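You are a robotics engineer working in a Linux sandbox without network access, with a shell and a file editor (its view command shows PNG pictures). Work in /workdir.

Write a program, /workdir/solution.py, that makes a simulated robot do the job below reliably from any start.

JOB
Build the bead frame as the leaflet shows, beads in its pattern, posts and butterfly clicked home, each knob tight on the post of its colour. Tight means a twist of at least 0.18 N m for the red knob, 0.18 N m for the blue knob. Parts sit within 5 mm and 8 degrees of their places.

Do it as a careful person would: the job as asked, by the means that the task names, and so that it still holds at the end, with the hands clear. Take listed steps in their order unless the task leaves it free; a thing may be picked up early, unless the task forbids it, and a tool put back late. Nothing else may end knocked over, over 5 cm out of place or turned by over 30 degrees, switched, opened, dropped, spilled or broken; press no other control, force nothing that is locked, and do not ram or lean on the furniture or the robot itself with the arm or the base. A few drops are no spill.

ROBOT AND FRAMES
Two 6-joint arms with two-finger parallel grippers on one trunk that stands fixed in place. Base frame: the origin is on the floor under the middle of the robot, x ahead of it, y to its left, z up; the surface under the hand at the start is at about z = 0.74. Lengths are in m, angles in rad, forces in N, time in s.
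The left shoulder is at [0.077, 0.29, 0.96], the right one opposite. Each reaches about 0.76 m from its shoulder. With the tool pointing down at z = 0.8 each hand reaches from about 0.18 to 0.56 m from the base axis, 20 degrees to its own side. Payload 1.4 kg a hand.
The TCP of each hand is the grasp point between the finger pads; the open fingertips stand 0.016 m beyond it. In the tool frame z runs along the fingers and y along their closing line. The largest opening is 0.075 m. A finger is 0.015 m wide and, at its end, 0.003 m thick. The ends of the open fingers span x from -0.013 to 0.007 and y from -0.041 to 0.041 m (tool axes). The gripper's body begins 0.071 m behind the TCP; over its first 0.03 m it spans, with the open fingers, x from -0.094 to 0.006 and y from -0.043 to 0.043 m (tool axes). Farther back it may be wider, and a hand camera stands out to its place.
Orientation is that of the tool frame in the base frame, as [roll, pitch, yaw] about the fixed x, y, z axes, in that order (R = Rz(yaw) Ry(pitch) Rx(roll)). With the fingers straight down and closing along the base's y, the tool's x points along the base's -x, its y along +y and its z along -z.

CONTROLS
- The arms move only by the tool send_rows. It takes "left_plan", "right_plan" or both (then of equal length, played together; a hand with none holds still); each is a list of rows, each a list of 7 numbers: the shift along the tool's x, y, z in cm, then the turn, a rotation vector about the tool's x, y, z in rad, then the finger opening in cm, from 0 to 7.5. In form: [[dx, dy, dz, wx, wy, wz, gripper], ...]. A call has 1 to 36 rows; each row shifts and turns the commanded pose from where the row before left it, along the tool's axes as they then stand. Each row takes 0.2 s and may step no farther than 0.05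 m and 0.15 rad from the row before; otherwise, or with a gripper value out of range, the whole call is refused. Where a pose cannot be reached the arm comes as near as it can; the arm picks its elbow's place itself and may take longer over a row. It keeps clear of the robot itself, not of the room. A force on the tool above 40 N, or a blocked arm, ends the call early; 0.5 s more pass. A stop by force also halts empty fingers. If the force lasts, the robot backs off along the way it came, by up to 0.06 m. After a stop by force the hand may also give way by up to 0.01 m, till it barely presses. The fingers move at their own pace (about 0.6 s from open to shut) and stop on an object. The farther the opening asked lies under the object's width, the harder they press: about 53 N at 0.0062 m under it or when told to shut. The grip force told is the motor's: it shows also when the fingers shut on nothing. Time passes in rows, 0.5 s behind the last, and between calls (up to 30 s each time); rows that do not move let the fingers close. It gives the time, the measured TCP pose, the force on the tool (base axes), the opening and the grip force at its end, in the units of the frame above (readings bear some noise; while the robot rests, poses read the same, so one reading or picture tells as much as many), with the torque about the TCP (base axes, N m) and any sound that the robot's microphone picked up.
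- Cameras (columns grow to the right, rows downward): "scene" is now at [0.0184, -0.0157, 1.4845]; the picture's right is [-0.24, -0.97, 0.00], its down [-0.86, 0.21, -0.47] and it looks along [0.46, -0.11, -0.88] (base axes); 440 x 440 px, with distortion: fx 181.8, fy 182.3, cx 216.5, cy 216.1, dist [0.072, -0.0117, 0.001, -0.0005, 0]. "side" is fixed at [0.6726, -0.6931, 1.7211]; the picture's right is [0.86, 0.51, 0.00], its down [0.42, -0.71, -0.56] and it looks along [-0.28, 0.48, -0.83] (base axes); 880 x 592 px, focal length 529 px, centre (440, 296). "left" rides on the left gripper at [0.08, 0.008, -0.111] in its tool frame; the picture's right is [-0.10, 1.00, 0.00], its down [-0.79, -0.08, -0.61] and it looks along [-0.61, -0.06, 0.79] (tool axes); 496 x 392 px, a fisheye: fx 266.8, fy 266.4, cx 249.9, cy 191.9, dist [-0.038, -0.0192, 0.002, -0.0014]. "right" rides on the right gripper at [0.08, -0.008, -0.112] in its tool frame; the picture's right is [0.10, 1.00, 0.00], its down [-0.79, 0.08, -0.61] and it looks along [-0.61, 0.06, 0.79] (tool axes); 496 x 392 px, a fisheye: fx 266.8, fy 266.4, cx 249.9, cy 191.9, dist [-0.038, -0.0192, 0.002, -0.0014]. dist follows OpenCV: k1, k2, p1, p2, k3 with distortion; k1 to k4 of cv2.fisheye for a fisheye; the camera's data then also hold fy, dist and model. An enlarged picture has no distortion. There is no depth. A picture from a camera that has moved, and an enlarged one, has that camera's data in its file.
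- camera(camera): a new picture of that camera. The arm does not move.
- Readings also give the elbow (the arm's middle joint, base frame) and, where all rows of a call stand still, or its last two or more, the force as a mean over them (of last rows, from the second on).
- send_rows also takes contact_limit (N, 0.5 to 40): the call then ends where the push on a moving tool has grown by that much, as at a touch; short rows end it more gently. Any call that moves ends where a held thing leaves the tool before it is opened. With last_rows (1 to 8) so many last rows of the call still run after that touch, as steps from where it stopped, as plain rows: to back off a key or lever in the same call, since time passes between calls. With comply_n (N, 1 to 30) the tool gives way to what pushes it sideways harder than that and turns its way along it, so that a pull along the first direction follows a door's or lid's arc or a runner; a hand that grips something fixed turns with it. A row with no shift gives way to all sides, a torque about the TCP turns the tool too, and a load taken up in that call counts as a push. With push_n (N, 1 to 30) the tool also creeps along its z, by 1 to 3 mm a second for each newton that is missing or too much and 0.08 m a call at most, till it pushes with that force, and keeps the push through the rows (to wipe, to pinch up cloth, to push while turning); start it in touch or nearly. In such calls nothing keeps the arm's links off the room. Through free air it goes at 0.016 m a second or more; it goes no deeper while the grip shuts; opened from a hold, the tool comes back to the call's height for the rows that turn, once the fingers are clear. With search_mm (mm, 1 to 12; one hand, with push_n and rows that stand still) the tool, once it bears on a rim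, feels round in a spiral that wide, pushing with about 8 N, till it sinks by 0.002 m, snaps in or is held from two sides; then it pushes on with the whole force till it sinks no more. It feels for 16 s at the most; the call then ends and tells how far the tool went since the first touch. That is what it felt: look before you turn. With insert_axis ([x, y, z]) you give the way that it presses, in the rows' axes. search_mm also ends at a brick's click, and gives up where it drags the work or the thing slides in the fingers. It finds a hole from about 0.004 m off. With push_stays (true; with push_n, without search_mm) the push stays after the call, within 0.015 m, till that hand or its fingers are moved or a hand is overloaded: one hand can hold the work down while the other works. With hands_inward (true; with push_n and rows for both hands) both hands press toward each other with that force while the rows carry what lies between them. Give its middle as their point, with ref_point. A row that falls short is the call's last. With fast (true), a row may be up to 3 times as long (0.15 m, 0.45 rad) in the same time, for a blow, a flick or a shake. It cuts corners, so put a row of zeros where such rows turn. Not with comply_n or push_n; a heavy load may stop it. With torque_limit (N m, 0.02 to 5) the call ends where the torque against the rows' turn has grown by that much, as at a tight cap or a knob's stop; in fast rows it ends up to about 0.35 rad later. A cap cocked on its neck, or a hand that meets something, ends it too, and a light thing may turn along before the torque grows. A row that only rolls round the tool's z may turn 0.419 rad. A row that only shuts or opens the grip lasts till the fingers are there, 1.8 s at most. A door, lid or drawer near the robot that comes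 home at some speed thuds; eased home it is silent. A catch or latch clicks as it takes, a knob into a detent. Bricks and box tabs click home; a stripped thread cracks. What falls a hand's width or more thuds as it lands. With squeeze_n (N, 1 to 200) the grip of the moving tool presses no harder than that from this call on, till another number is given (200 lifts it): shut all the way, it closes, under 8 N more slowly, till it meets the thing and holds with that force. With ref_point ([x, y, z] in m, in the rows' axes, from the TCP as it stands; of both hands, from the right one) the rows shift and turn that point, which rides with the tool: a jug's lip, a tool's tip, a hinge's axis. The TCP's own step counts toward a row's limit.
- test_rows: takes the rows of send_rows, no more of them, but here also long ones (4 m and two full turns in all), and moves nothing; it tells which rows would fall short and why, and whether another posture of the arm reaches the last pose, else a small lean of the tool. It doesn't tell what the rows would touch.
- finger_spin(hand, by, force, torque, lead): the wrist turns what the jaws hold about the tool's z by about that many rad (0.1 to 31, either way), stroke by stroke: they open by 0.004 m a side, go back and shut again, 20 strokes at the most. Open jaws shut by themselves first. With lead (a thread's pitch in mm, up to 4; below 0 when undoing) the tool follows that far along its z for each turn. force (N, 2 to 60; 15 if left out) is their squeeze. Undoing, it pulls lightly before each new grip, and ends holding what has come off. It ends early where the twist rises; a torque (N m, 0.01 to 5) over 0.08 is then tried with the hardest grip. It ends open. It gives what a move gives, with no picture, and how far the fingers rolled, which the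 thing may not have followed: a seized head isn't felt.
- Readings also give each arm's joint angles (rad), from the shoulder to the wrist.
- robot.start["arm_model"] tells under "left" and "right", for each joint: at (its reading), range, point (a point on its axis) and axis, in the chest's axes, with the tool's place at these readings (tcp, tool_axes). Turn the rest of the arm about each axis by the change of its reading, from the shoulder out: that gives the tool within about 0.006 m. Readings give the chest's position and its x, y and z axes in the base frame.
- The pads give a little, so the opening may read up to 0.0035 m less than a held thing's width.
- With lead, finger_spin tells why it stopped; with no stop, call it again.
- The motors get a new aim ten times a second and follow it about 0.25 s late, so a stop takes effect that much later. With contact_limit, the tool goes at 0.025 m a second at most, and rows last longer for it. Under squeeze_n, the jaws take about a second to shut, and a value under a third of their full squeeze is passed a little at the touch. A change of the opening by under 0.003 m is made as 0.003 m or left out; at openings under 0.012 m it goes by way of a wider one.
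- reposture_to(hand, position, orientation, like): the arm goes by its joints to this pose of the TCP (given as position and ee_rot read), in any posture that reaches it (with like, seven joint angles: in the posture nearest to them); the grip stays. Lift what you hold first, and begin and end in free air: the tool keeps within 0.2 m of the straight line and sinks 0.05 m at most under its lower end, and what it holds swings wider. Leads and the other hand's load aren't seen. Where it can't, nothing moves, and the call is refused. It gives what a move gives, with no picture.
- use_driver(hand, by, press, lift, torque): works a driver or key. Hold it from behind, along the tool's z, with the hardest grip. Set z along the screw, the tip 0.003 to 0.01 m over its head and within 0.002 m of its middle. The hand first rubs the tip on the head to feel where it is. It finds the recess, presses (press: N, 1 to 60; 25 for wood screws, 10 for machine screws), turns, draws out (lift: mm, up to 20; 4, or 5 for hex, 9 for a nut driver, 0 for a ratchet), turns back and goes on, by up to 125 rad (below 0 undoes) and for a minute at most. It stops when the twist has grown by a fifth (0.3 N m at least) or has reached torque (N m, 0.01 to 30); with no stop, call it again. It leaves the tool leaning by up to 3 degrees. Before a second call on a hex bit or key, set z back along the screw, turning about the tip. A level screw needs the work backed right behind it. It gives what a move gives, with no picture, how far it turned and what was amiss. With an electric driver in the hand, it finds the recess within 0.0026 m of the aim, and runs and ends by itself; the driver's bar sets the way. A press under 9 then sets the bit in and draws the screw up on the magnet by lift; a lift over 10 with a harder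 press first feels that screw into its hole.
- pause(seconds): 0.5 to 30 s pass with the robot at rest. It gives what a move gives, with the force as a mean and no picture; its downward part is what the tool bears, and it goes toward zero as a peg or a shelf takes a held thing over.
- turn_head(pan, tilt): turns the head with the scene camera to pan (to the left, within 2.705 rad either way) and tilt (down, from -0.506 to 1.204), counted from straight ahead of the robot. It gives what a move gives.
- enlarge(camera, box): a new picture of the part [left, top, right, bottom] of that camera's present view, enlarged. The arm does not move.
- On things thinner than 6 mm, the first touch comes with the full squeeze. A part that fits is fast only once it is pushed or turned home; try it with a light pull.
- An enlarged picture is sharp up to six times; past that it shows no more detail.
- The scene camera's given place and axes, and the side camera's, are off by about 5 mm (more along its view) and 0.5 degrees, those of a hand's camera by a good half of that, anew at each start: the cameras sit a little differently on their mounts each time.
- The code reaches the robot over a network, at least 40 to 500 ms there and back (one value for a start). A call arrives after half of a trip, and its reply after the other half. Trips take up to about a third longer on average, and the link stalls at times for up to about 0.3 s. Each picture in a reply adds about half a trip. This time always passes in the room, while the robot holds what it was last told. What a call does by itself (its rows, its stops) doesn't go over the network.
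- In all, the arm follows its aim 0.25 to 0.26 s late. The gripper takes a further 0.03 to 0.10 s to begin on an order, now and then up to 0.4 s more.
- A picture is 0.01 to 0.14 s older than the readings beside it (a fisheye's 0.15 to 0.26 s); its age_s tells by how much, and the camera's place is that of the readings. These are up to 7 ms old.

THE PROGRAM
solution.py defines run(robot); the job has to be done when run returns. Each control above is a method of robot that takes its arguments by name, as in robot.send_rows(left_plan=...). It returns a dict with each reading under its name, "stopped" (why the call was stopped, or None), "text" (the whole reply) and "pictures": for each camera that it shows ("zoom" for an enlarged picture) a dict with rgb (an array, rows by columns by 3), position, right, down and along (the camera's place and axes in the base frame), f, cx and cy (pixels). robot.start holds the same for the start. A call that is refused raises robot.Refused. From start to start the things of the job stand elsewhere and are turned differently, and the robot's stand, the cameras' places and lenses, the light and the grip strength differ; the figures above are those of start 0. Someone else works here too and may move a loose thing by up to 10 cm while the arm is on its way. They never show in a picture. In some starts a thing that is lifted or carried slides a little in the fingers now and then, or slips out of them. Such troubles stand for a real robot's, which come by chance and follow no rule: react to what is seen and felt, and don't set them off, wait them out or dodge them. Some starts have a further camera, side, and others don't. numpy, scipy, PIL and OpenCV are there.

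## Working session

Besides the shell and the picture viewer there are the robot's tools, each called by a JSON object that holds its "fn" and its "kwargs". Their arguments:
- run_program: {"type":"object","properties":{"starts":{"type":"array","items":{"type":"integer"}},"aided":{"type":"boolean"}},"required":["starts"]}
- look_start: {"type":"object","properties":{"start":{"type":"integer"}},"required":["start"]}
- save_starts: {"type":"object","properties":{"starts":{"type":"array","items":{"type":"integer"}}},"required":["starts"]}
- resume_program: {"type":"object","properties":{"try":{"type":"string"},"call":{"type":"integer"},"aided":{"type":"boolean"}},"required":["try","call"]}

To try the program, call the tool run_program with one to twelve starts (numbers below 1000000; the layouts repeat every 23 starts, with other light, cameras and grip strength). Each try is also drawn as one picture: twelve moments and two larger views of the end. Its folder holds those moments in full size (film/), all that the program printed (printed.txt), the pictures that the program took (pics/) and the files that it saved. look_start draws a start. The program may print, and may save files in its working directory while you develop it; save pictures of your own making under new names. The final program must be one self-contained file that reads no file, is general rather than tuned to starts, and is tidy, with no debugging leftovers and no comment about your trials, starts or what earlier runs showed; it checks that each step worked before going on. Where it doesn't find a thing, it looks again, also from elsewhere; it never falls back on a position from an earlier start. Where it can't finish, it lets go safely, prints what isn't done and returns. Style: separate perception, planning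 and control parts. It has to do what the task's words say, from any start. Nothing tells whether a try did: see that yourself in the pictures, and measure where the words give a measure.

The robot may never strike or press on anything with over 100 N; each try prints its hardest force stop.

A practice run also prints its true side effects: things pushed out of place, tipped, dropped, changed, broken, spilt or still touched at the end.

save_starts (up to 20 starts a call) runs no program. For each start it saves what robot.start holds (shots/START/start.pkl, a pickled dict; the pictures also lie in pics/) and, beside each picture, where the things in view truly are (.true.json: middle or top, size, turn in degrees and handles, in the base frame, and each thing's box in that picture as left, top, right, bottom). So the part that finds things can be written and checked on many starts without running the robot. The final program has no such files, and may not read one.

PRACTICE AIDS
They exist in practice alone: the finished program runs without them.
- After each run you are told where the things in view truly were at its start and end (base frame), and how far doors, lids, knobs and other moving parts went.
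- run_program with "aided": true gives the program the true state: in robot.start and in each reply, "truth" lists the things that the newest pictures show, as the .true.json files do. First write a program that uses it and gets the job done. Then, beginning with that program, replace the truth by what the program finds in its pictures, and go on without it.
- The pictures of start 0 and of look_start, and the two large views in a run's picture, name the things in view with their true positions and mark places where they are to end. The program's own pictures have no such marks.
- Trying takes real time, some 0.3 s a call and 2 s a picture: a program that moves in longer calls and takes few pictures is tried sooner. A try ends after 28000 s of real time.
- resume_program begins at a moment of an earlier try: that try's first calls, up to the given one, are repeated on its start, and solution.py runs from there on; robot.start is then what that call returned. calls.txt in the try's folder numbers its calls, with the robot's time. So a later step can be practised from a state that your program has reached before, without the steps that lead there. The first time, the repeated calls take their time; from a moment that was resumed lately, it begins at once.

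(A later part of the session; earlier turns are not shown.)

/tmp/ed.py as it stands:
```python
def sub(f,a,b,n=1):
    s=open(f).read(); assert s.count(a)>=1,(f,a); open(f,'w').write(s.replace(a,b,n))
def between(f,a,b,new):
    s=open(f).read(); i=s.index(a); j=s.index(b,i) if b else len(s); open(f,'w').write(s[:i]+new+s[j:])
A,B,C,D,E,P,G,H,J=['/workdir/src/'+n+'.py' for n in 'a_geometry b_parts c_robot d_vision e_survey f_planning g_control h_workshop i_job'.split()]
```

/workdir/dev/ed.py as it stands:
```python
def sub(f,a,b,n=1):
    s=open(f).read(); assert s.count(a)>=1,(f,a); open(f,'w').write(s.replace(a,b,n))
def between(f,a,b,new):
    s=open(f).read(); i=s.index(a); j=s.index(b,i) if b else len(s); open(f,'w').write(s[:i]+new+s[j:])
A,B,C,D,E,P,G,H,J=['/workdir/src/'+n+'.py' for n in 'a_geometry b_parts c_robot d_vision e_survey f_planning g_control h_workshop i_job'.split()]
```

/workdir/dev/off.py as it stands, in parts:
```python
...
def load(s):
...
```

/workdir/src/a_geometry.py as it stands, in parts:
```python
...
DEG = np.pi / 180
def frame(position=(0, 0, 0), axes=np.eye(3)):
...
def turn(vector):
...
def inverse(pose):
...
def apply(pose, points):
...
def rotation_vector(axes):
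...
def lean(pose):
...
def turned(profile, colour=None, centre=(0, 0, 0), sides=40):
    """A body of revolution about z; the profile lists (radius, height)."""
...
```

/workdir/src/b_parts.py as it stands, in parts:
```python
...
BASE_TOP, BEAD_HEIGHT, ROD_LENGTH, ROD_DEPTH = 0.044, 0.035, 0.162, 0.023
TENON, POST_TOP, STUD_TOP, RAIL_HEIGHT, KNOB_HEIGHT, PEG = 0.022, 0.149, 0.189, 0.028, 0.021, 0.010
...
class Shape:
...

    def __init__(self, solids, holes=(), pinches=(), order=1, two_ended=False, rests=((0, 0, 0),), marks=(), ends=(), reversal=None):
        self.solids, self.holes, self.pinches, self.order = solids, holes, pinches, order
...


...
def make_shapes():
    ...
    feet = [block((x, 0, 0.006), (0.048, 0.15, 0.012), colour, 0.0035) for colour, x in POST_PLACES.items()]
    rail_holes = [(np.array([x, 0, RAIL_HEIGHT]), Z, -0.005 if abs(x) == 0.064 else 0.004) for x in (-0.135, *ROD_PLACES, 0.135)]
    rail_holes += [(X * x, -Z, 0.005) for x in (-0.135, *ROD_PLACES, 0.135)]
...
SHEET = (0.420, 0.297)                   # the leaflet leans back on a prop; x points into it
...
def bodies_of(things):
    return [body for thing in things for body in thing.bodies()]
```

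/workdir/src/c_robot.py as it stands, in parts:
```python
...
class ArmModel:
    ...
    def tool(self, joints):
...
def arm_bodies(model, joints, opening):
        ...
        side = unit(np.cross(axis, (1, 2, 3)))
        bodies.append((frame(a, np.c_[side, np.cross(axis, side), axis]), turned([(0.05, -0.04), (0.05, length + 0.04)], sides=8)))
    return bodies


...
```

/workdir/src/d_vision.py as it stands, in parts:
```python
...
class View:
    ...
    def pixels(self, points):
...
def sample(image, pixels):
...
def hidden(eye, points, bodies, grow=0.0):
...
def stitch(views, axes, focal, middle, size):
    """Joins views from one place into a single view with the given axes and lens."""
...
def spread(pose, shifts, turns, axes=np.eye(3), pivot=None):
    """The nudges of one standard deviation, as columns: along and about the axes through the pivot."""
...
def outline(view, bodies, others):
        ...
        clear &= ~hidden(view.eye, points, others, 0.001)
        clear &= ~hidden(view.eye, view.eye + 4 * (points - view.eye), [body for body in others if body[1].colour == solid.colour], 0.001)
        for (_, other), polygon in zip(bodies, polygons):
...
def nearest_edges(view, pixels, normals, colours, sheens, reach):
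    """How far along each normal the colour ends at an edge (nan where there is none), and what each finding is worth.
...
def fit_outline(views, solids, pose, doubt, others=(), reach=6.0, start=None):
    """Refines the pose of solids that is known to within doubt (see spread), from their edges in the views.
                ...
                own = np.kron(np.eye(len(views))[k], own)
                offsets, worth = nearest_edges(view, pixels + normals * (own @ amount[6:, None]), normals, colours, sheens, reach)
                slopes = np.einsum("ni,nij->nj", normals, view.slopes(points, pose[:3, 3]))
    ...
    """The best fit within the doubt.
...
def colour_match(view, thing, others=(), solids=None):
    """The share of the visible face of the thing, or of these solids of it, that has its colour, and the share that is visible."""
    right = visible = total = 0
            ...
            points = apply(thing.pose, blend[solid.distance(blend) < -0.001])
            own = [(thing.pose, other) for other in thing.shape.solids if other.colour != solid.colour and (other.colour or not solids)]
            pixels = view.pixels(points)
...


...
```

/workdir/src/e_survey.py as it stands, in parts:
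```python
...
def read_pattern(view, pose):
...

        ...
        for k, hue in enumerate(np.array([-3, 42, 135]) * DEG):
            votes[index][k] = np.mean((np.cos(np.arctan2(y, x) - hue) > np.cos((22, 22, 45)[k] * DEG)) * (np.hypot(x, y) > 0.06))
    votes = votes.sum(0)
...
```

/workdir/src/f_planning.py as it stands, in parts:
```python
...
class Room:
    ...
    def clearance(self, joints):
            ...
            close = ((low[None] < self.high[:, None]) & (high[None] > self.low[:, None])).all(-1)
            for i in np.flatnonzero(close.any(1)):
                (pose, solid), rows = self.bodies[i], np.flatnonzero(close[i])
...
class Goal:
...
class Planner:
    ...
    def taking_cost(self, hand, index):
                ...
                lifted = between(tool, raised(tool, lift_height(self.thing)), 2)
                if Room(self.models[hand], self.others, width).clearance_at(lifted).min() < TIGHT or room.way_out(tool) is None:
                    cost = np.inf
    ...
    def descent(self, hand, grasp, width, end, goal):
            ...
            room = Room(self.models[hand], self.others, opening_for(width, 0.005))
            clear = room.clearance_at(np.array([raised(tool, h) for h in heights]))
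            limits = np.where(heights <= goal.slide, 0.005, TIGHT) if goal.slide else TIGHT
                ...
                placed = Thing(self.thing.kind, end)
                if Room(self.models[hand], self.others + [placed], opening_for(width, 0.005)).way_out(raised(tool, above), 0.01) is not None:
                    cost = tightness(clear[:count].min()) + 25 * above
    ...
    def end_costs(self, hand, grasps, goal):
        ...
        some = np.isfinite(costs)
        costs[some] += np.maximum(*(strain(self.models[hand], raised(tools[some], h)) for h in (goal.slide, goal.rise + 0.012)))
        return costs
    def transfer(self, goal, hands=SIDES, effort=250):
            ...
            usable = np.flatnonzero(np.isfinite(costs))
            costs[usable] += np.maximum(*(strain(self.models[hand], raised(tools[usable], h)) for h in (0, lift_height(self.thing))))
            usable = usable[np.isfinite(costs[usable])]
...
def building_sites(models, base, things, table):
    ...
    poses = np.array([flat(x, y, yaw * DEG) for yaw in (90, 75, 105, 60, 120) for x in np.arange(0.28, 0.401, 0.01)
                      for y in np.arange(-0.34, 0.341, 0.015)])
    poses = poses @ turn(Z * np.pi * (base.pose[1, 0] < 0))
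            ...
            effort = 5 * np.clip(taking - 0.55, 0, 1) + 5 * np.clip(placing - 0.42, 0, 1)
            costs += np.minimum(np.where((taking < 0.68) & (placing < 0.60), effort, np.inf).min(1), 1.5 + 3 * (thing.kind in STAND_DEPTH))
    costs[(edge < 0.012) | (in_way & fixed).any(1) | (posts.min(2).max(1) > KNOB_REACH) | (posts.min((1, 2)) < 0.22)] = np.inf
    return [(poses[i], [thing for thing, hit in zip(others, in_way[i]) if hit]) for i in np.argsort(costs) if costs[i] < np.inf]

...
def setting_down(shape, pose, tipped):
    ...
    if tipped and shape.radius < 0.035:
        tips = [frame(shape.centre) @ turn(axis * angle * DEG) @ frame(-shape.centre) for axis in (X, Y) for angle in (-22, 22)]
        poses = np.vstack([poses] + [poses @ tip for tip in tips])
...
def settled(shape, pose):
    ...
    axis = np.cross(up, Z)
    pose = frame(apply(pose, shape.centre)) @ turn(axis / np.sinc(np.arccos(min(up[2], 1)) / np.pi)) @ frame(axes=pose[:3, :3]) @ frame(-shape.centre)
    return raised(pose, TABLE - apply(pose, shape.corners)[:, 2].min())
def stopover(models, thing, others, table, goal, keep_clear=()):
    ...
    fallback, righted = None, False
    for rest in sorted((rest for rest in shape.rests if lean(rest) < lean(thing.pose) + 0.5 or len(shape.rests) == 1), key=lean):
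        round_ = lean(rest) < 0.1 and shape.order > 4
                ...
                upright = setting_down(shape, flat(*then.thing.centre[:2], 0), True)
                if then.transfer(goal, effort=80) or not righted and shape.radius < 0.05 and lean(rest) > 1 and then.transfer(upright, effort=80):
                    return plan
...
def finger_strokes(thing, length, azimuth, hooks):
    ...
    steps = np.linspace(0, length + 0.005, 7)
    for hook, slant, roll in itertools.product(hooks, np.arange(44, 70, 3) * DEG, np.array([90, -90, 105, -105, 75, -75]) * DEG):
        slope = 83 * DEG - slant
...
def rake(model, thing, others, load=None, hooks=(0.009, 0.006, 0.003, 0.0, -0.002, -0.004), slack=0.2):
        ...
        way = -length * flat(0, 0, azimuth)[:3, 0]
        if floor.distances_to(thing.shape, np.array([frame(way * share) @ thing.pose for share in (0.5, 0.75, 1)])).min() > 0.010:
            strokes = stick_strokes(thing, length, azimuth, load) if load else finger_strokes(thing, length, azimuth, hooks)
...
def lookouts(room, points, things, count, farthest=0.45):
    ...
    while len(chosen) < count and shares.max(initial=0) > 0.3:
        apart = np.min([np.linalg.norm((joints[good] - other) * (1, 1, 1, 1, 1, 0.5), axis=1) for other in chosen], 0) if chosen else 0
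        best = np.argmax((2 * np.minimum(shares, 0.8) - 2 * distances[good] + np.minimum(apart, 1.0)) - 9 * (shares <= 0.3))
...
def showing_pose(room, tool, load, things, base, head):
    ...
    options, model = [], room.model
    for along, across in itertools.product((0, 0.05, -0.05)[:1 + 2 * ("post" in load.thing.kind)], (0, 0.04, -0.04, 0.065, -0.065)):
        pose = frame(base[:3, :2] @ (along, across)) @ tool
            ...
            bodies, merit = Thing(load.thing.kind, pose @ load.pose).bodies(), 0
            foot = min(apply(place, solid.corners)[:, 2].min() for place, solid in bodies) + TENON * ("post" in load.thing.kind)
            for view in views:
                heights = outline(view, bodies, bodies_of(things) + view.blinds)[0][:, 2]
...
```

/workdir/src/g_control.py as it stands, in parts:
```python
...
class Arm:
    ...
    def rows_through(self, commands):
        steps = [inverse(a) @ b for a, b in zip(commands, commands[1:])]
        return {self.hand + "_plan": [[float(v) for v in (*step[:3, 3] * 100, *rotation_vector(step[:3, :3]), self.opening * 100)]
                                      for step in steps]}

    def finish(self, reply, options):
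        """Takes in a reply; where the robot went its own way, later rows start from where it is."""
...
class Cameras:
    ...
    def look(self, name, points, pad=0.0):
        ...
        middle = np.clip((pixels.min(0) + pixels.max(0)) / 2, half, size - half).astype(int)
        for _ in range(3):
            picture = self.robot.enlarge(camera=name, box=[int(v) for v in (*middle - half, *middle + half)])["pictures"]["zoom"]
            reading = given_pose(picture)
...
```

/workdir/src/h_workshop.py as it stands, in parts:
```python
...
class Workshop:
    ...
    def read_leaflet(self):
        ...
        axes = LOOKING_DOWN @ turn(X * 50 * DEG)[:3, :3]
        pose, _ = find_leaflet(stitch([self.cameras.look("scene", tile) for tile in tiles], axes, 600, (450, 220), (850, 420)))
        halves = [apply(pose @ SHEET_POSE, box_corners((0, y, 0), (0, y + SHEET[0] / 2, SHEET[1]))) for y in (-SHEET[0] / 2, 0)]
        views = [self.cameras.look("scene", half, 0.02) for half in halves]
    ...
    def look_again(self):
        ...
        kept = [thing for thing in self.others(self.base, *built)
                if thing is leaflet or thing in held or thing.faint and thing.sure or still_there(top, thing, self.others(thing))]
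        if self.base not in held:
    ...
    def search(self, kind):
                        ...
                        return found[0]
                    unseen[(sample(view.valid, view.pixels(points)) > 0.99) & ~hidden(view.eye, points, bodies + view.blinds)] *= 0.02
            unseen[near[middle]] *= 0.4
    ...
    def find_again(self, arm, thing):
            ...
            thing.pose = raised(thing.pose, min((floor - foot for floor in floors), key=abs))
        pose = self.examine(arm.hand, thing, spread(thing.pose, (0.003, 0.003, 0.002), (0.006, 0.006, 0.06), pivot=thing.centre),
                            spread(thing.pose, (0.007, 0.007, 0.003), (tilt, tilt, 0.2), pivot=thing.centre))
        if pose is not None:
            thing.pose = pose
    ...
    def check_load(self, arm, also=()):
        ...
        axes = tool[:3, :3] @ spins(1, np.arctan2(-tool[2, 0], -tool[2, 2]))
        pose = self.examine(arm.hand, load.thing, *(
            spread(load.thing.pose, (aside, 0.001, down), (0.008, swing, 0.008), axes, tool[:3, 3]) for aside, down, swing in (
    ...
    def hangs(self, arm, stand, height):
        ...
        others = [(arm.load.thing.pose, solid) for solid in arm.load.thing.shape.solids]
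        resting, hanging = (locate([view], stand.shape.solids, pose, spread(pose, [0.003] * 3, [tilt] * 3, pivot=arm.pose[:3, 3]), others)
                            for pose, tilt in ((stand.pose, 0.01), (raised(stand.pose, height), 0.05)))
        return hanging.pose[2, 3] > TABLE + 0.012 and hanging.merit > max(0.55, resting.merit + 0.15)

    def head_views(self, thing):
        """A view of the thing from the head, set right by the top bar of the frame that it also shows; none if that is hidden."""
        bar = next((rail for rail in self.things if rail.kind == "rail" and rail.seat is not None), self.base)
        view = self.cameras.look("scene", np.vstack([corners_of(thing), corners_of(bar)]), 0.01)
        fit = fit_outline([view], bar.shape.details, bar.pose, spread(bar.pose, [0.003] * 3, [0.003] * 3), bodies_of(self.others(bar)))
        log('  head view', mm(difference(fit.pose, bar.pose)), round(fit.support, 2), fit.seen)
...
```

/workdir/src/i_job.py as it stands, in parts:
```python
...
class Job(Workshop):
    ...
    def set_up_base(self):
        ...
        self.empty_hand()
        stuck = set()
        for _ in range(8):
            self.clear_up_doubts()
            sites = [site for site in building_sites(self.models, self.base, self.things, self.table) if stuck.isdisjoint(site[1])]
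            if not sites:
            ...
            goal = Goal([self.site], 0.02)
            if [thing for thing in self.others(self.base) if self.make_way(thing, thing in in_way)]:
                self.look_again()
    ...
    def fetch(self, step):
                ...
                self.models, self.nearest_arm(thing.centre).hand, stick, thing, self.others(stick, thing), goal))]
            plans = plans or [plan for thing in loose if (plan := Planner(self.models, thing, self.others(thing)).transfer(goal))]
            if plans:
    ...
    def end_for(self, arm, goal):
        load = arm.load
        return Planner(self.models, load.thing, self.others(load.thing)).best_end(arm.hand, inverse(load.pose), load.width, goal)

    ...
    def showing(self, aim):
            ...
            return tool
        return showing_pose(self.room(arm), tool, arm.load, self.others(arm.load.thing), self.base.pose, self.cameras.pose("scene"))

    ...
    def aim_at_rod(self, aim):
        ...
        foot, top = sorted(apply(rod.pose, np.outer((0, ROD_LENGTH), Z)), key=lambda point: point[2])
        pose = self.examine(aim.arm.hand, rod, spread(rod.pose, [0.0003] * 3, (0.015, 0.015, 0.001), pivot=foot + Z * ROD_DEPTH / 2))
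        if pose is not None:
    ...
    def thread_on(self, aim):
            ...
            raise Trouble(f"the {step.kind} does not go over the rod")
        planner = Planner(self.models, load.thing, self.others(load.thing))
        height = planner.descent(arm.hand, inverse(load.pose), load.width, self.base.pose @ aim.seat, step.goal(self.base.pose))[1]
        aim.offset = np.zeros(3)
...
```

```bash
cd /workdir/dev; cat > /tmp/e2.py <<'E'
from ed import *
import ast,glob
def norm():
    out=[]
    for f in sorted(glob.glob('/workdir/src/*.py')):
        t=ast.parse(open(f).read())
        for n in ast.walk(t):
            if isinstance(n,(ast.FunctionDef,ast.ClassDef)) and ast.get_docstring(n): n.body=n.body[1:] or [ast.Pass()]
        out.append(ast.dump(t))
    return out
before=norm()
def brk(f,head,tail,indent):
    """break between head and tail"""
    s=open(f).read(); assert s.count(head+' '+tail)==1,(f,head,tail,s.count(head+' '+tail))
    open(f,'w').write(s.replace(head+' '+tail,head+'\n'+' '*indent+tail))
def after(f,head,indent):
    s=open(f).read(); assert s.count(head)==1,(f,head,s.count(head))
    open(f,'w').write(s.replace(head,head+'\n'+' '*indent))
brk(B,'rests=((0, 0, 0),),','marks=(), ends',17)
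brk(B,'else 0.004)','for x in (-0.135',18)
brk(C,'np.cross(axis, side), axis]),','turned(',23)
brk(D,'4 * (points - view.eye),','[body for',25)
after(D,'offsets, worth = nearest_edges(',20)
sub(D,'"""The share of the visible face of the thing, or of these solids of it, that has its colour, and the share that is visible."""','"""The share of the thing\'s (or these solids\') visible face that has its colour, and the share that is visible."""')
brk(D,'for other in thing.shape.solids','if other.colour != solid.colour',19)
brk(E,'np.cos((22, 22, 45)[k] * DEG))','* (np.hypot',38)
brk(P,'strain(self.models[hand], raised(tools[some], h))','for h in',36)
brk(P,'strain(self.models[hand], raised(tools[usable], h))','for h in',42)
brk(P,'effort, np.inf).min(1),','1.5 + 3',32)
brk(P,'zip(others, in_way[i]) if hit])','for i in',12)
brk(P,'@ frame(-shape.centre)','for axis in (X, Y)',16)
brk(P,'np.arange(44, 70, 3) * DEG,','np.array([90',47)
brk(P,'("post" in load.thing.kind)],','(0, 0.04',43)
brk(H,'box_corners((0, y, 0), (0, y + SHEET[0] / 2, SHEET[1])))','for y in',18)
brk(H,'thing.faint and thing.sure','or still_there',16)
sub(H,'"""A view of the thing from the head, set right by the top bar of the frame that it also shows; none if that is hidden."""','"""A view of the thing from the head, set right by the frame\'s top bar in it; none if that is hidden."""')
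brk(J,'self.things, self.table)','if stuck.isdisjoint',21)
brk(J,'plans or [plan for thing in loose','if (plan := Planner',30)
assert norm()==before
# these split a statement in two
sub(P,'''                if Room(self.models[hand], self.others, width).clearance_at(lifted).min() < TIGHT or room.way_out(tool) is None:''','''                lifting = Room(self.models[hand], self.others, width).clearance_at(lifted).min()
                if lifting < TIGHT or room.way_out(tool) is None:''')
sub(P,'''                if Room(self.models[hand], self.others + [placed], opening_for(width, 0.005)).way_out(raised(tool, above), 0.01) is not None:''','''                after = Room(self.models[hand], self.others + [placed], opening_for(width, 0.005))
                if after.way_out(raised(tool, above), 0.01) is not None:''')
sub(P,'''    pose = frame(apply(pose, shape.centre)) @ turn(axis / np.sinc(np.arccos(min(up[2], 1)) / np.pi)) @ frame(axes=pose[:3, :3]) @ frame(-shape.centre)''','''    fall = turn(axis / np.sinc(np.arccos(min(up[2], 1)) / np.pi))
    pose = frame(apply(pose, shape.centre)) @ fall @ frame(axes=pose[:3, :3]) @ frame(-shape.centre)''')
sub(P,'''    for rest in sorted((rest for rest in shape.rests if lean(rest) < lean(thing.pose) + 0.5 or len(shape.rests) == 1), key=lean):''','''    rests = [rest for rest in shape.rests if lean(rest) < lean(thing.pose) + 0.5 or len(shape.rests) == 1]
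    for rest in sorted(rests, key=lean):''')
sub(P,'''                if then.transfer(goal, effort=80) or not righted and shape.radius < 0.05 and lean(rest) > 1 and then.transfer(upright, effort=80):''','''                to_right = not righted and shape.radius < 0.05 and lean(rest) > 1
                if then.transfer(goal, effort=80) or to_right and then.transfer(upright, effort=80):''')
sub(P,'''        if floor.distances_to(thing.shape, np.array([frame(way * share) @ thing.pose for share in (0.5, 0.75, 1)])).min() > 0.010:''','''        passed = np.array([frame(way * share) @ thing.pose for share in (0.5, 0.75, 1)])
        if floor.distances_to(thing.shape, passed).min() > 0.010:''')
sub(P,'''        apart = np.min([np.linalg.norm((joints[good] - other) * (1, 1, 1, 1, 1, 0.5), axis=1) for other in chosen], 0) if chosen else 0''','''        gaps = [np.linalg.norm((joints[good] - other) * (1, 1, 1, 1, 1, 0.5), axis=1) for other in chosen]
        apart = np.min(gaps, 0) if chosen else 0''')
sub(P,'''            foot = min(apply(place, solid.corners)[:, 2].min() for place, solid in bodies) + TENON * ("post" in load.thing.kind)''','''            foot = min(apply(place, solid.corners)[:, 2].min() for place, solid in bodies)
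            foot += TENON * ("post" in load.thing.kind)''')
between(G,'        return {self.hand + "_plan": [[float','    def finish','''        rows = [[*step[:3, 3] * 100, *rotation_vector(step[:3, :3]), self.opening * 100] for step in steps]
        return {self.hand + "_plan": np.array(rows, float).tolist()}

''')
sub(G,'''        for _ in range(3):
            picture = self.robot.enlarge(camera=name, box=[int(v) for v in (*middle - half, *middle + half)])["pictures"]["zoom"]''','''        box = [int(v) for v in (*middle - half, *middle + half)]
        for _ in range(3):
            picture = self.robot.enlarge(camera=name, box=box)["pictures"]["zoom"]''')
sub(H,'''        pose, _ = find_leaflet(stitch([self.cameras.look("scene", tile) for tile in tiles], axes, 600, (450, 220), (850, 420)))''','''        views = [self.cameras.look("scene", tile) for tile in tiles]
        pose, _ = find_leaflet(stitch(views, axes, 600, (450, 220), (850, 420)))''')
sub(H,'''                    unseen[(sample(view.valid, view.pixels(points)) > 0.99) & ~hidden(view.eye, points, bodies + view.blinds)] *= 0.02''','''                    in_view = sample(view.valid, view.pixels(points)) > 0.99
                    unseen[in_view & ~hidden(view.eye, points, bodies + view.blinds)] *= 0.02''')
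sub(H,'''        pose = self.examine(arm.hand, thing, spread(thing.pose, (0.003, 0.003, 0.002), (0.006, 0.006, 0.06), pivot=thing.centre),
''','''        pose = self.examine(arm.hand, thing,
                            spread(thing.pose, (0.003, 0.003, 0.002), (0.006, 0.006, 0.06), pivot=thing.centre),
''')
between(H,'        pose = self.examine(arm.hand, load.thing, *(','        if pose is not None:','''        slides = (0.0015, 0.0015, 0.02), (0.0015, 0.002, 0.15), (0.003, 0.010, 0.05), (0.010, 0.015, 0.2)
        doubts = [spread(load.thing.pose, (aside, 0.001, down), (0.008, swing, 0.008), axes, tool[:3, 3])
                  for aside, down, swing in slides]
        pose = self.examine(arm.hand, load.thing, *doubts, also=also)
''')
between(H,'        resting, hanging = (locate(','        return hanging.pose','''        resting, hanging = (
            locate([view], stand.shape.solids, pose, spread(pose, [0.003] * 3, [tilt] * 3, pivot=arm.pose[:3, 3]), others)
            for pose, tilt in ((stand.pose, 0.01), (raised(stand.pose, height), 0.05)))
''')
sub(H,'''        fit = fit_outline([view], bar.shape.details, bar.pose, spread(bar.pose, [0.003] * 3, [0.003] * 3), bodies_of(self.others(bar)))''','''        doubt = spread(bar.pose, [0.003] * 3, [0.003] * 3)
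        fit = fit_outline([view], bar.shape.details, bar.pose, doubt, bodies_of(self.others(bar)))''')
sub(J,'''        return Planner(self.models, load.thing, self.others(load.thing)).best_end(arm.hand, inverse(load.pose), load.width, goal)''','''        planner = Planner(self.models, load.thing, self.others(load.thing))
        return planner.best_end(arm.hand, inverse(load.pose), load.width, goal)''')
sub(J,'''        return showing_pose(self.room(arm), tool, arm.load, self.others(arm.load.thing), self.base.pose, self.cameras.pose("scene"))''','''        head = self.cameras.pose("scene")
        return showing_pose(self.room(arm), tool, arm.load, self.others(arm.load.thing), self.base.pose, head)''')
sub(J,'''        pose = self.examine(aim.arm.hand, rod, spread(rod.pose, [0.0003] * 3, (0.015, 0.015, 0.001), pivot=foot + Z * ROD_DEPTH / 2))''','''        doubt = spread(rod.pose, [0.0003] * 3, (0.015, 0.015, 0.001), pivot=foot + Z * ROD_DEPTH / 2)
        pose = self.examine(aim.arm.hand, rod, doubt)''')
sub(J,'''        planner = Planner(self.models, load.thing, self.others(load.thing))
        height = planner.descent(arm.hand, inverse(load.pose), load.width, self.base.pose @ aim.seat, step.goal(self.base.pose))[1]''','''        planner, end = Planner(self.models, load.thing, self.others(load.thing)), self.base.pose @ aim.seat
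        height = planner.descent(arm.hand, inverse(load.pose), load.width, end, step.goal(self.base.pose))[1]''')
E
PYTHONPATH=.:$PYTHONPATH python3 /tmp/e2.py; cd ..; diff /tmp/src_prewrap/f_planning.py src/f_planning.py | grep '^>' | head -12; sed -n '225,290p' src/f_planning.py
```

```text
>                 lifting = Room(self.models[hand], self.others, width).clearance_at(lifted).min()
>                 if lifting < TIGHT or room.way_out(tool) is None:
>                 after = Room(self.models[hand], self.others + [placed], opening_for(width, 0.005))
>                 if after.way_out(raised(tool, above), 0.01) is not None:
>         costs[some] += np.maximum(*(strain(self.models[hand], raised(tools[some], h))
>                                     for h in (goal.slide, goal.rise + 0.012)))
>             costs[usable] += np.maximum(*(strain(self.models[hand], raised(tools[usable], h))
>                                           for h in (0, lift_height(self.thing))))
>             costs += np.minimum(np.where((taking < 0.68) & (placing < 0.60), effort, np.inf).min(1),
>                                 1.5 + 3 * (thing.kind in STAND_DEPTH))
>     return [(poses[i], [thing for thing, hit in zip(others, in_way[i]) if hit])
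>             for i in np.argsort(costs) if costs[i] < np.inf]
        rises = np.maximum(0, TABLE + 0.0025 - tips)                             # that keep the fingertips off the table
        self.grasps, self.costs = grasps.copy(), costs + np.where(rises < 0.007, 500 * rises, np.inf)
        self.grasps[:, :3, 3] += np.outer(rises, thing.pose[2, :3])
        for failed in thing.failed_grasps:
            self.costs = self.costs + 2.0 * (np.einsum("nij,ij->n", self.grasps[:, :3, :3], failed[:3, :3]) > 2.85)
        self.taking, self.placing = {}, {}

    def taking_cost(self, hand, index):
        """The cost of the tightness around a grasp where the thing is now."""
        if (hand, index) not in self.taking:
            tool, width = self.thing.pose @ self.grasps[index], self.widths[index]
            room = Room(self.models[hand], self.others + [self.thing], opening_for(width))
            cost = tightness(room.clearance_at(tool)[0] + (0.002 if width > 0.058 else 0))
            if cost < np.inf:
                lifted = between(tool, raised(tool, lift_height(self.thing)), 2)
                lifting = Room(self.models[hand], self.others, width).clearance_at(lifted).min()
                if lifting < TIGHT or room.way_out(tool) is None:
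                    cost = np.inf
            self.taking[hand, index] = cost
        return self.taking[hand, index]

    def descent(self, hand, grasp, width, end, goal):
        """The cost of bringing the thing down to an end pose, and how far above it the hand has to let go."""
        tool = end @ grasp
        key = (hand, width, goal.rise) + tuple(np.round(tool[:3].ravel(), 4) + 0.0)
        if key not in self.placing:
            heights = np.linspace(goal.rise + 0.008, 0, int(goal.rise / 0.008) + 2)
            room = Room(self.models[hand], self.others, opening_for(width, 0.005))
            clear = room.clearance_at(np.array([raised(tool, h) for h in heights]))
            limits = np.where(heights <= goal.slide, 0.005, TIGHT) if goal.slide else TIGHT
            count = int(np.cumprod(clear > limits).sum())
            cost, above = np.inf, heights[max(count - 1, 0)]
            if count and above <= goal.slide:
                placed = Thing(self.thing.kind, end)
                after = Room(self.models[hand], self.others + [placed], opening_for(width, 0.005))
                if after.way_out(raised(tool, above), 0.01) is not None:
                    cost = tightness(clear[:count].min()) + 25 * above
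            self.placing[key] = cost, above
        return self.placing[key]

    def end_costs(self, hand, grasps, goal):
        """The costs of posture for each grasp (rows) at each of the goal's poses (columns)."""
        tools = goal.poses[None] @ grasps[:, None]
        costs = slant_cost(tools, goal.slant)
        some = np.isfinite(costs)
        costs[some] += np.maximum(*(strain(self.models[hand], raised(tools[some], h))
                                    for h in (goal.slide, goal.rise + 0.012)))
        return costs

    def transfer(self, goal, hands=SIDES, effort=250):
        """The best direct way to bring the thing to the goal, or None."""
        options = []
        tools = self.thing.pose @ self.grasps
        for hand in hands:
            costs = self.costs + slant_cost(tools)
            usable = np.flatnonzero(np.isfinite(costs))
            costs[usable] += np.maximum(*(strain(self.models[hand], raised(tools[usable], h))
                                          for h in (0, lift_height(self.thing))))
            usable = usable[np.isfinite(costs[usable])]
            totals = costs[usable, None] + self.end_costs(hand, self.grasps[usable], goal)
            options += [(totals[i, j], hand, usable[i], j) for i, j in zip(*np.nonzero(np.isfinite(totals)))]
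        best, spent = None, len(self.taking) + len(self.placing)
        for cost, hand, index, j in sorted(options):
            work = len(self.taking) + len(self.placing) - spent
            if best and (cost + 25 * max(0, goal.slide - 0.04) > best.cost - 0.1 or work > effort / 3) or work > effort:
                break
```

```bash
cd /workdir; ./build.sh -n; cd dev; PYTHONPATH=.:$PYTHONPATH timeout 400 python3 mock.py -q 3 13 2>&1 | tail -8; cd ..; ./build.sh; grep -c "" solution.py; grep -n "log('\|mm(\|traceback\|open(" solution.py; cp solution.py /tmp/clean_051.py; rm -rf /tmp/src_051; cp -r src /tmp/src_051
```

```text
3 FAILED at rod [3, 3] site(0.49,-0.02,98) moves 52 ['!there is no room to build in. x6'] 197s
13 OK [3, 3] site(0.34,0.05,-90) moves 6 [] 26s
3045
```

```bash
cd /workdir; cat dev/mock.py | cut -c1-220 | head -90
```

```text
"""kinematic mock of the whole job: mock.py [-e SEED] [-j JITTER] [-v] layouts"""
from scenes import *
import sol,argparse,traceback,builtins
ap=argparse.ArgumentParser();ap.add_argument('-e',type=int,default=0);ap.add_argument('-j',type=float,default=0);ap.add_argument('-v',action='store_true')
ap.add_argument('-n',default='');ap.add_argument('-q',action='store_true');ap.add_argument('-r',action='store_true');ap.add_argument('-d',default='');ap.add_argument('-4',dest='j4',type=float);ap.add_argument('L',nargs='
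PAT=[['ball','cube','drum'],['drum','ball','cube'],['cube','drum','ball']]
START=pickle.load(open('/workdir/shots/0/start.pkl','rb'));OUT=[];sol.log=lambda *a:None;sol.mm=lambda d:'';sol.traceback=traceback
class R:
    start=START
    class Refused(Exception): pass
def say(*a):
    s=' '.join(map(str,a));OUT.append('!'+s.replace('Trouble: ',''))
sol.print=say
def send(s,commands,**o):
    s.command=s.reading=commands[-1];s.width=s.opening if s.opening else getattr(s,'next_width',0)
    if s.load: s.load.thing.pose=s.pose@s.load.pose
    return {'stopped':None,s.hand+'_moment':[0,0,1]}
Arm.send=send
def seen(w,name,solids,pose,others):
    if name=='scene': return 99
    c=w.cameras;cam=c.pose(name);P=apply(pose,np.vstack([s.bounds for s in solids]));ray=unit(unit(P-cam[:3,3]).mean(0))
    half=np.clip(np.arccos((unit(P-cam[:3,3])@ray).min())*.8+.014/np.linalg.norm(P.mean(0)-cam[:3,3]),42/267,196/267)
    x=unit(np.cross(cam[:3,1],ray));ax=np.c_[x,np.cross(ray,x),ray]
    v=View(np.zeros((496,496,3)),248/np.tan(half),(248,248),frame(cam[:3,3],ax),c.blinds(name));o=outline(v,[(pose,s) for s in solids],others+v.blinds)[0]
    return int((unit(o-cam[:3,3])@cam[:3,2]>np.cos(60*DEG)).sum()/1.5) if len(o) else 0
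def measure(w,name,solids,pose,others,*a,**k):
    n=seen(w,name,solids,pose,others)
    k=next((k for k,s in SHAPES.items() if solids[0] is s.solids[0]),'?')
    if n<10 and sys._getframe(2).f_code.co_name!='aim_at_rod': OUT.append(f'(blind {k} {sys._getframe(2).f_code.co_name})')
    return pose if n>=10 else None
Workshop.measure=measure;Workshop.refine=lambda w,name,solids,pose,*a,**k:pose
Workshop.hangs=lambda *a:False;R.pause=lambda **k:None;Workshop.head_views=lambda w,t:[1];Workshop.calibrate=lambda w,n:None
Workshop.look_again=lambda w:[w.park(a) for a in w.arms.values()]
def desc(p):
    t0=p.thing.pose@p.grasp;return f"{p.thing.kind.split()[-1][:4]}:{p.hand[0].upper()}{np.degrees(np.arccos(-t0[2,2])):.0f}"
_take=Workshop.take
def take(w,p): w.arms[p.hand].next_width=p.width-.0015;OUT.append(desc(p));return _take(w,p)
Workshop.take=take
_put=Workshop.put_down
def put(w,a,p): OUT.append(f'~({p[0,3]:.2f},{p[1,3]:.2f},{lean(p)/DEG:.0f})');return _put(w,a,p)
Workshop.put_down=put
_dn=Workshop.rake_into_reach
def dn(w,t):
    for a in w.arms.values(): a.next_width=a.next_width if a.load else 0
    OUT.append(f'DRAG {t.kind} r{reaches(w.models,t.centre).min():.3f}');return _dn(w,t)
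Workshop.rake_into_reach=dn
def bear(w,aim,height,force=5): aim.arm.glide(aim.tool(max(height,aim.step.short)))
Job.bear_down=bear;Job.lay_on=Job.plug_in;Job.click_home=Workshop.make_sure=lambda *a:True;Job.reclaim=lambda *a:None
def screw(w,arm,step):
    for _ in range(2): w.grip_knob(arm,step.part);T=stroke(arm.model,step.part,arm.pose,-1);arm.glide(*T[::2])
    if len(T)<40: OUT.append(f'!short stroke {len(T)}')
    arm.fingers(.05);w.back_away(arm,.03);step.part.seat=step.seat;w.set_base(w.base.pose)
Job.screw_tight=screw
_go=Workshop.go
def go(w,arm,j):
    t=time.time();_go(w,arm,j)
    if time.time()-t>5: OUT.append(f'(slow path {time.time()-t:.0f})')
Workshop.go=go
def drop(w,kind,rng):
    """lays a loose part of this kind down somewhere near its way"""
    t=w.loose(kind)[0];fl=Floor(w.others(t),w.table)
    for _ in range(500):
        u=rng.uniform();p=flat(*(u*t.centre[:2]+(1-u)*w.base.pose[:2,3]+rng.normal(size=2)*.04),rng.uniform(0,7))@t.shape.rests[rng.integers(len(t.shape.rests)>1,len(t.shape.rests))]
        r,e=fl.room(t.shape,p[None])
        if r.min()>.006 and e[0]>0: t.pose=p;OUT.append(f'DROP {kind} {t.centre[:2].round(2)} {lean(p)/DEG:.0f}');return
def mock(s):
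    OUT.clear();rng=np.random.default_rng([s,A.e]);w=Job(R);t0=time.time()
    for h,a in w.arms.items():
        e=ArmModel.EXPECTED.copy()
        if A.e: e[:6]=np.clip(rng.normal(size=6),-2,2)*np.array([.3,.3,.4,2.6,1.5,1.8])*DEG
        if A.r: e=next((v[h] for k,v in list(pickle.load(open('/tmp/errs.pkl','rb')).items())[::-1] if k%23==s),e)
        if A.j4 is not None: e[3]=A.j4*DEG
        a.model.set_errors(e);a.reading=a.command=a.model.reading(PARKED.copy())
    def survey():
        w.things,w.table=scene(s);w.pattern=PAT;w.base=w.loose('base')[0]
        if A.j:
            d=frame(np.r_[rng.normal(size=2)*A.j*(0.5,1),0])
            for t in w.things: t.pose=d@t.pose
            w.table=w.table+d[:2,3]
        if A.n:
            k,x,y,yaw=A.n.split(',');t=w.loose(k)[0];t.pose=flat(float(x),float(y),float(yaw)*DEG)
            for o in w.others(t):
                if Floor([o],w.table).distances_to(t.shape,t.pose[None]).min()<.005: print('overlaps',o.kind)
    w.survey=survey
    if A.q:
        _bb=w.build
        def quick(step):
            if any(step.kind.endswith(k) for k in A.d.split(',')) and len(w.loose(step.kind))==1: return _bb(step)
            t=min(w.loose(step.kind),key=lambda t:-reaches(w.models,t.centre).min());t.seat=step.seat;step.part=t;w.set_base(w.base.pose)
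        w.build=quick
```

```bash
cd /workdir; mkdir -p /tmp/oldmock && cp dev/*.py /tmp/oldmock/ && python3 - <<'E'
import glob
s='\n\n'.join(open(f).read().rstrip('\n')+'\n' for f in sorted(glob.glob('/tmp/src_050/*.py')))
open('/tmp/oldmock/sol.py','w').write(s)
E
cd /workdir/dev; (PYTHONPATH=/tmp/oldmock:$PYTHONPATH timeout 100 python3 /tmp/oldmock/mock.py -v 3 2>&1 | head -24 | cut -c1-200)
```

```text
(no output)
```

```bash
cd /workdir/dev; sed -n '90,130p' mock.py | cut -c1-260; (PYTHONPATH=/tmp/oldmock:$PYTHONPATH timeout 500 python3 /tmp/oldmock/mock.py -v -q 3 > /tmp/o1.txt 2>&1 &) ; PYTHONPATH=.:$PYTHONPATH timeout 500 python3 mock.py -v -q -r 3 2>&1 | cut -c1-900; sleep 100; cut -c1-900 /tmp/o1.txt; grep -h "plan \|BUILD 0" ../runs/048_start187/log.txt | head -8
```

```text
        w.build=quick
    if A.d:
        _b=w.build;todo=A.d.split(',')
        def build(step):
            k=next((k for k in todo if step.kind.endswith(k)),None)
            if k and len(w.loose(step.kind))==1: todo.remove(k);drop(w,step.kind,rng)
            try: _b(step)
            except Trouble:
                if A.q and step.setbacks>-1 and (n:=OUT.count('X'))>=0:
                    OUT.append(str(sys.exc_info()[1])[:40]);OUT.append('X');w.recover()
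                    if n%2==1: arm=w.holder();t=arm.load.thing if arm else w.loose(step.kind)[0];[setattr(a,'load',None) for a in w.arms.values()];t.seat=step.seat;w.set_base(w.base.pose);OUT.append('!GAVEUP '+step.kind);return
                raise
        w.build=build
    ok='OK'
    try: w.do()
    except Trouble: ok='FAILED at '+(w.steps[w.done].kind if w.steps else '')
    if A.v: print(' '.join(OUT))
    odd=[o for o in OUT if o[0] in '!(D'];odd=[f'{o} x{odd.count(o)}' if odd.count(o)>1 else o for o in dict.fromkeys(odd)]
    print(s,ok,[round(m.shift[0]*1000) for m in w.models.values()],f"site({w.base.pose[0,3]:.2f},{w.base.pose[1,3]:.2f},{heading(w.base.pose)/DEG:.0f})",'moves',sum(o[0]=='~' for o in OUT),odd,f'{time.time()-t0:.0f}s',flush=True)
    return w
if __name__=='__main__':
    for s in A.L or range(23): mock(s)
ball:L0 ~(0.48,0.24,0) cube:L0 ~(0.30,0.52,0) drum:L0 ~(0.38,-0.06,0) drum:L0 ~(0.50,0.32,0) base:L25 ~(0.34,0.26,0) rod:L50 cube:L5 drum:L5 ball:L5 post:R30 post:R25 ~(0.32,0.00,0) post:L5 (blind blue post find_again) rail:R0 ~(0.34,-0.12,0) rail:L15 knob:L0 knob:R0 ~(0.32,0.00,0) knob:L0 butt:R15 ~(0.32,0.00,0) butt:L15
3 OK [-15, -22] site(0.34,0.26,90) moves 9 ['(blind blue post find_again)'] 32s
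[71 116s]   plan left cube [0.352 0.267 0.758] slant 0 cost 0.6 to [0.48 0.26 0.74]
[95 152s]   plan left drum [0.379 0.498 0.758] slant 0 cost 0.6 to [0.5  0.34 0.74]
[120 183s]   plan left drum [0.414 0.302 0.758] slant 0 cost 0.6 to [0.44 0.32 0.74]
[144 213s]   plan left drum [0.298 0.173 0.758] slant 0 cost 0.6 to [ 0.38 -0.06  0.74]
[167 243s]   plan left ball [0.436 0.391 0.758] slant 0 cost 0.6 to [0.32 0.54 0.74]
[202 281s]   plan left base [ 0.489 -0.017  0.762] slant 25 cost 0.5 to [0.34 0.29 0.74]
[267 390s] BUILD 0 rod
[267 390s]   plan left rod [0.669 0.382 0.827] slant 50 cost 1.5 to [0.342 0.225 0.761]
```

```bash
sleep 75; cut -c1-1300 /tmp/o1.txt
```

```text
ball:L0 ~(0.36,0.42,0) cube:L0 ~(0.34,0.34,0) cube:R0 ~(0.42,-0.36,0) drum:R0 ~(0.34,-0.52,0) rail:R0 ~(0.36,-0.32,0) rail:R0 ~(0.36,-0.32,0) rail:R0 ~(0.36,-0.32,0) rail:R0 ~(0.36,-0.32,0) rail:R0 ~(0.36,-0.32,0) rail:R0 ~(0.36,-0.32,0) rail:R0 ~(0.36,-0.32,0) rail:R0 ~(0.36,-0.32,0) !there is no room to build in. rail:R0 ~(0.36,-0.32,0) rail:R0 ~(0.36,-0.32,0) rail:R0 ~(0.36,-0.32,0) rail:R0 ~(0.36,-0.32,0) rail:R0 ~(0.36,-0.32,0) rail:R0 ~(0.36,-0.32,0) rail:R0 ~(0.36,-0.32,0) rail:R0 ~(0.36,-0.32,0) !there is no room to build in. rail:R0 ~(0.36,-0.32,0) rail:R0 ~(0.36,-0.32,0) rail:R0 ~(0.36,-0.32,0) rail:R0 ~(0.36,-0.32,0) rail:R0 ~(0.36,-0.32,0) rail:R0 ~(0.36,-0.32,0) rail:R0 ~(0.36,-0.32,0) rail:R0 ~(0.36,-0.32,0) !there is no room to build in. rail:R0 ~(0.36,-0.32,0) rail:R0 ~(0.36,-0.32,0) rail:R0 ~(0.36,-0.32,0) rail:R0 ~(0.36,-0.32,0) rail:R0 ~(0.36,-0.32,0) rail:R0 ~(0.36,-0.32,0) rail:R0 ~(0.36,-0.32,0) rail:R0 ~(0.36,-0.32,0) !there is no room to build in. rail:R0 ~(0.36,-0.32,0) rail:R0 ~(0.36,-0.32,0) rail:R0 ~(0.36,-0.32,0) rail:R0 ~(0.36,-0.32,0) rail:R0 ~(0.36,-0.32,0) rail:R0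 ~(0.36,-0.32,0) rail:R0 ~(0.36,-0.32,0) rail:R0 ~(0.36,-0.32,0) !there is no room to build in. rail:R0 ~(0.36,-0.32,0) rail:R0 ~(0.36,-0.32,0) rail:R0 ~(0.36,-0.32,0) rail:R0 ~(0.36,-0.3
3 FAILED at rod [3, 3] site(0.49,-0.02,98) moves 52 ['!there is no room to build in. x6'] 164s
```

```bash
cd /workdir/dev; cat > /tmp/e3.py <<'E'
from ed import *
sub(J,'''        stuck = set()
        for _ in range(8):''','''        stuck = set()
        for number in range(9):''')
sub(J,'''            if [thing for thing in self.others(self.base) if self.make_way(thing, thing in in_way)]:''','''            suspects = self.others(self.base) if number < 3 else in_way
            if [thing for thing in suspects if self.make_way(thing, thing in in_way)]:''')
E
PYTHONPATH=.:$PYTHONPATH python3 /tmp/e3.py; cd ..; ./build.sh -n; cd dev; export PYTHONPATH=.:$PYTHONPATH; (OMP_NUM_THREADS=1 timeout 560 python3 mock.py -v 3 0 1 2 4 5 6 7 8 9 10 > /tmp/m_a.txt 2>&1 &) ; OMP_NUM_THREADS=1 timeout 560 python3 mock.py -v 11 12 13 14 15 16 17 18 19 20 21 22 > /tmp/m_b.txt 2>&1; head -1 /tmp/m_a.txt | cut -c1-1200; grep -h "^[0-9]" /tmp/m_a.txt /tmp/m_b.txt | cut -c1-250
```

```text
ball:L0 ~(0.36,0.42,0) cube:L0 ~(0.34,0.34,0) cube:R0 ~(0.42,-0.36,0) drum:R0 ~(0.34,-0.52,0) rail:R0 ~(0.36,-0.32,0) rail:R0 ~(0.36,-0.32,0) rail:R0 ~(0.36,-0.32,0) rail:R0 ~(0.36,-0.32,0) rail:R0 ~(0.36,-0.32,0) rail:R0 ~(0.36,-0.32,0) rail:R0 ~(0.36,-0.32,0) rail:R0 ~(0.36,-0.32,0) rail:R0 ~(0.36,-0.32,0) !there is no room to build in. rail:R0 ~(0.36,-0.32,0) rail:R0 ~(0.36,-0.32,0) rail:R0 ~(0.36,-0.32,0) rail:R0 ~(0.36,-0.32,0) rail:R0 ~(0.36,-0.32,0) rail:R0 ~(0.36,-0.32,0) rail:R0 ~(0.36,-0.32,0) rail:R0 ~(0.36,-0.32,0) rail:R0 ~(0.36,-0.32,0) !there is no room to build in. rail:R0 ~(0.36,-0.32,0) rail:R0 ~(0.36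,-0.32,0) rail:R0 ~(0.36,-0.32,0) rail:R0 ~(0.36,-0.32,0) rail:R0 ~(0.36,-0.32,0) rail:R0 ~(0.36,-0.32,0) rail:R0 ~(0.36,-0.32,0) rail:R0 ~(0.36,-0.32,0) rail:R0 ~(0.36,-0.32,0) !there is no room to build in. rail:R0 ~(0.36,-0.32,0) rail:R0 ~(0.36,-0.32,0) rail:R0 ~(0.36,-0.32,0) rail:R0 ~(0.36,-0.32,0) rail:R0 ~(0.36,-0.32,0) rail:R0 ~(0.36,-0.32,0) rail:R0 ~(0.36,-0.32,0) rail:R0 ~(0.36,-0.32,0) rail:R0 ~(0.36,-0.32,0) !there is no room to build in. rail:R0 ~(0.36,-0.32,0) rail:R0 ~(0.36,-0.32,0) rail:R0 ~(0.36,-0.32,0) rail:R0 ~(0.36,-0.32,0) rail:R0 ~(0.36,-0.32,0
3 FAILED at rod [3, 3] site(0.49,-0.02,98) moves 58 ['!there is no room to build in. x6'] 136s
0 OK [3, 3] site(0.28,0.01,-90) moves 5 [] 33s
1 OK [3, 3] site(0.34,0.02,90) moves 5 ['DRAG drum r0.699', '(blind base sight)'] 35s
2 OK [3, 3] site(0.38,-0.31,-90) moves 3 [] 34s
4 OK [3, 3] site(0.33,-0.01,90) moves 5 ['(blind rod find_again)'] 34s
5 OK [3, 3] site(0.33,0.01,-90) moves 5 [] 38s
6 OK [3, 3] site(0.33,0.02,-90) moves 6 [] 30s
7 OK [3, 3] site(0.34,-0.34,-105) moves 6 ['(blind rod check_load) x2'] 43s
8 OK [3, 3] site(0.33,-0.34,90) moves 3 ['(blind base sight)'] 38s
11 OK [3, 3] site(0.34,0.02,-90) moves 7 ['(blind rod check_load) x4', 'DRAG red knob r0.719'] 39s
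12 OK [3, 3] site(0.34,0.01,90) moves 5 [] 35s
13 OK [3, 3] site(0.34,0.05,-90) moves 6 [] 42s
14 OK [3, 3] site(0.34,0.05,-90) moves 9 [] 43s
15 OK [3, 3] site(0.33,0.04,90) moves 7 ['(blind rod find_again)', '(blind base sight)', 'DRAG blue knob r0.691'] 39s
16 OK [3, 3] site(0.33,0.04,-90) moves 6 ['(blind rod find_again)', '(blind blue post find_again)'] 39s
17 OK [3, 3] site(0.33,-0.04,-90) moves 5 [] 34s
18 OK [3, 3] site(0.30,0.02,-90) moves 6 ['(blind rod find_again) x2', '!the rod is not where it was seen. x2', '(blind rod check_load)'] 37s
19 OK [3, 3] site(0.33,-0.01,-90) moves 7 [] 32s
20 OK [3, 3] site(0.33,0.01,-90) moves 6 [] 39s
21 OK [3, 3] site(0.34,0.02,90) moves 7 ['(blind base sight)'] 44s
22 OK [3, 3] site(0.33,0.05,-90) moves 6 [] 39s
```

```bash
cd /workdir/dev; cat > /tmp/e3.py <<'E'
from ed import *
between(J,'    def set_up_base(self):','    def fetch(','''    def set_up_base(self):
        """Clears a place where both hands can work from above, and puts the base there.

        A part that is still in the way after two tries to move it rules that place out.
        """
        self.empty_hand()
        tried = []
        for _ in range(12):
            self.clear_up_doubts()
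            sites = [(site, in_way) for site, in_way in building_sites(self.models, self.base, self.things, self.table)
                     if all(tried.count(thing) < 2 for thing in in_way)]
            if not sites:
                break
            self.site, in_way = sites[0]
            suspects = [thing for thing in self.others(self.base) if thing in in_way or thing not in tried]
            moved = [thing for thing in suspects if self.make_way(thing, thing in in_way)]
            tried += set(moved + in_way)
            if moved:
                self.look_again()
            elif not in_way:
                goal = Goal([self.site], 0.02)
                if self.shift_thing(Planner(self.models, self.base, self.others(self.base)).transfer(goal)):
                    return
                self.bring_nearer([self.base], goal)
        raise Trouble("there is no room to build in")

''')
E
PYTHONPATH=.:$PYTHONPATH python3 /tmp/e3.py; cd ..; ./build.sh -n; cd dev; export PYTHONPATH=.:$PYTHONPATH; (OMP_NUM_THREADS=1 timeout 560 python3 mock.py -v 3 9 10 > /tmp/m_a.txt 2>&1; OMP_NUM_THREADS=1 timeout 400 python3 mock.py -v -e 1 -j 0.01 0 1 2 3 4 5 6 7 8 9 10 >> /tmp/m_a.txt 2>&1 ) & OMP_NUM_THREADS=1 timeout 560 python3 mock.py -v -e 1 -j 0.01 11 12 13 14 15 16 17 18 19 20 21 22 > /tmp/m_b.txt 2>&1; head -1 /tmp/m_a.txt | cut -c1-700; grep -h "^[0-9]" /tmp/m_a.txt /tmp/m_b.txt | sed "s/'(blind[^']*',* *//g" | cut -c1-200
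```

```text
ball:L0 ~(0.36,0.42,0) cube:L0 ~(0.34,0.34,0) cube:R0 ~(0.42,-0.36,0) drum:R0 ~(0.34,-0.52,0) rail:R0 ~(0.36,-0.32,0) rail:R0 ~(0.36,-0.32,0) ball:L0 ~(0.48,0.24,0) ball:L0 ~(0.50,0.32,0) cube:L0 ~(0.34,0.00,0) drum:L0 ~(0.30,0.54,0) base:L15 ~(0.35,0.26,0) rod:L40 rod:L45 rod:L50 ball:L5 cube:L5 drum:L5 drum:L5 ball:L5 cube:L5 cube:R45 drum:R50 ball:L5 post:R25 post:R15 ~(0.32,0.02,0) post:L0 (blind blue post find_again) rail:R0 ~(0.34,-0.12,0) rail:L10 knob:L0 knob:R0 ~(0.32,0.00,0) knob:L0 butt:R20 ~(0.32,0.00,0) butt:L10
11 OK [23, 5] site(0.34,0.05,-90) moves 7 ['DRAG red knob r0.722'] 63s
12 OK [17, 25] site(0.33,0.02,90) moves 5 [] 37s
13 OK [8, 2] site(0.34,0.04,-90) moves 6 [] 38s
14 OK [-11, 9] site(0.34,0.04,-90) moves 9 [] 38s
15 OK [-9, 6] site(0.34,0.02,90) moves 7 ['DRAG blue knob r0.695'] 44s
16 OK [15, 13] site(0.33,0.04,-90) moves 6 [] 37s
17 OK [-1, 13] site(0.33,-0.04,-90) moves 5 [] 38s
18 OK [18, 13] site(0.30,0.02,-90) moves 6 ['!the rod is not where it was seen.', ] 41s
19 OK [-9, 6] site(0.34,0.01,-90) moves 7 [] 42s
20 OK [0, -18] site(0.32,0.02,-90) moves 7 [] 40s
21 OK [11, 5] site(0.33,0.05,90) moves 6 [] 41s
22 OK [11, 5] site(0.34,0.04,-90) moves 6 [] 33sgrep: /tmp/m_a.txt: binary file matches
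```

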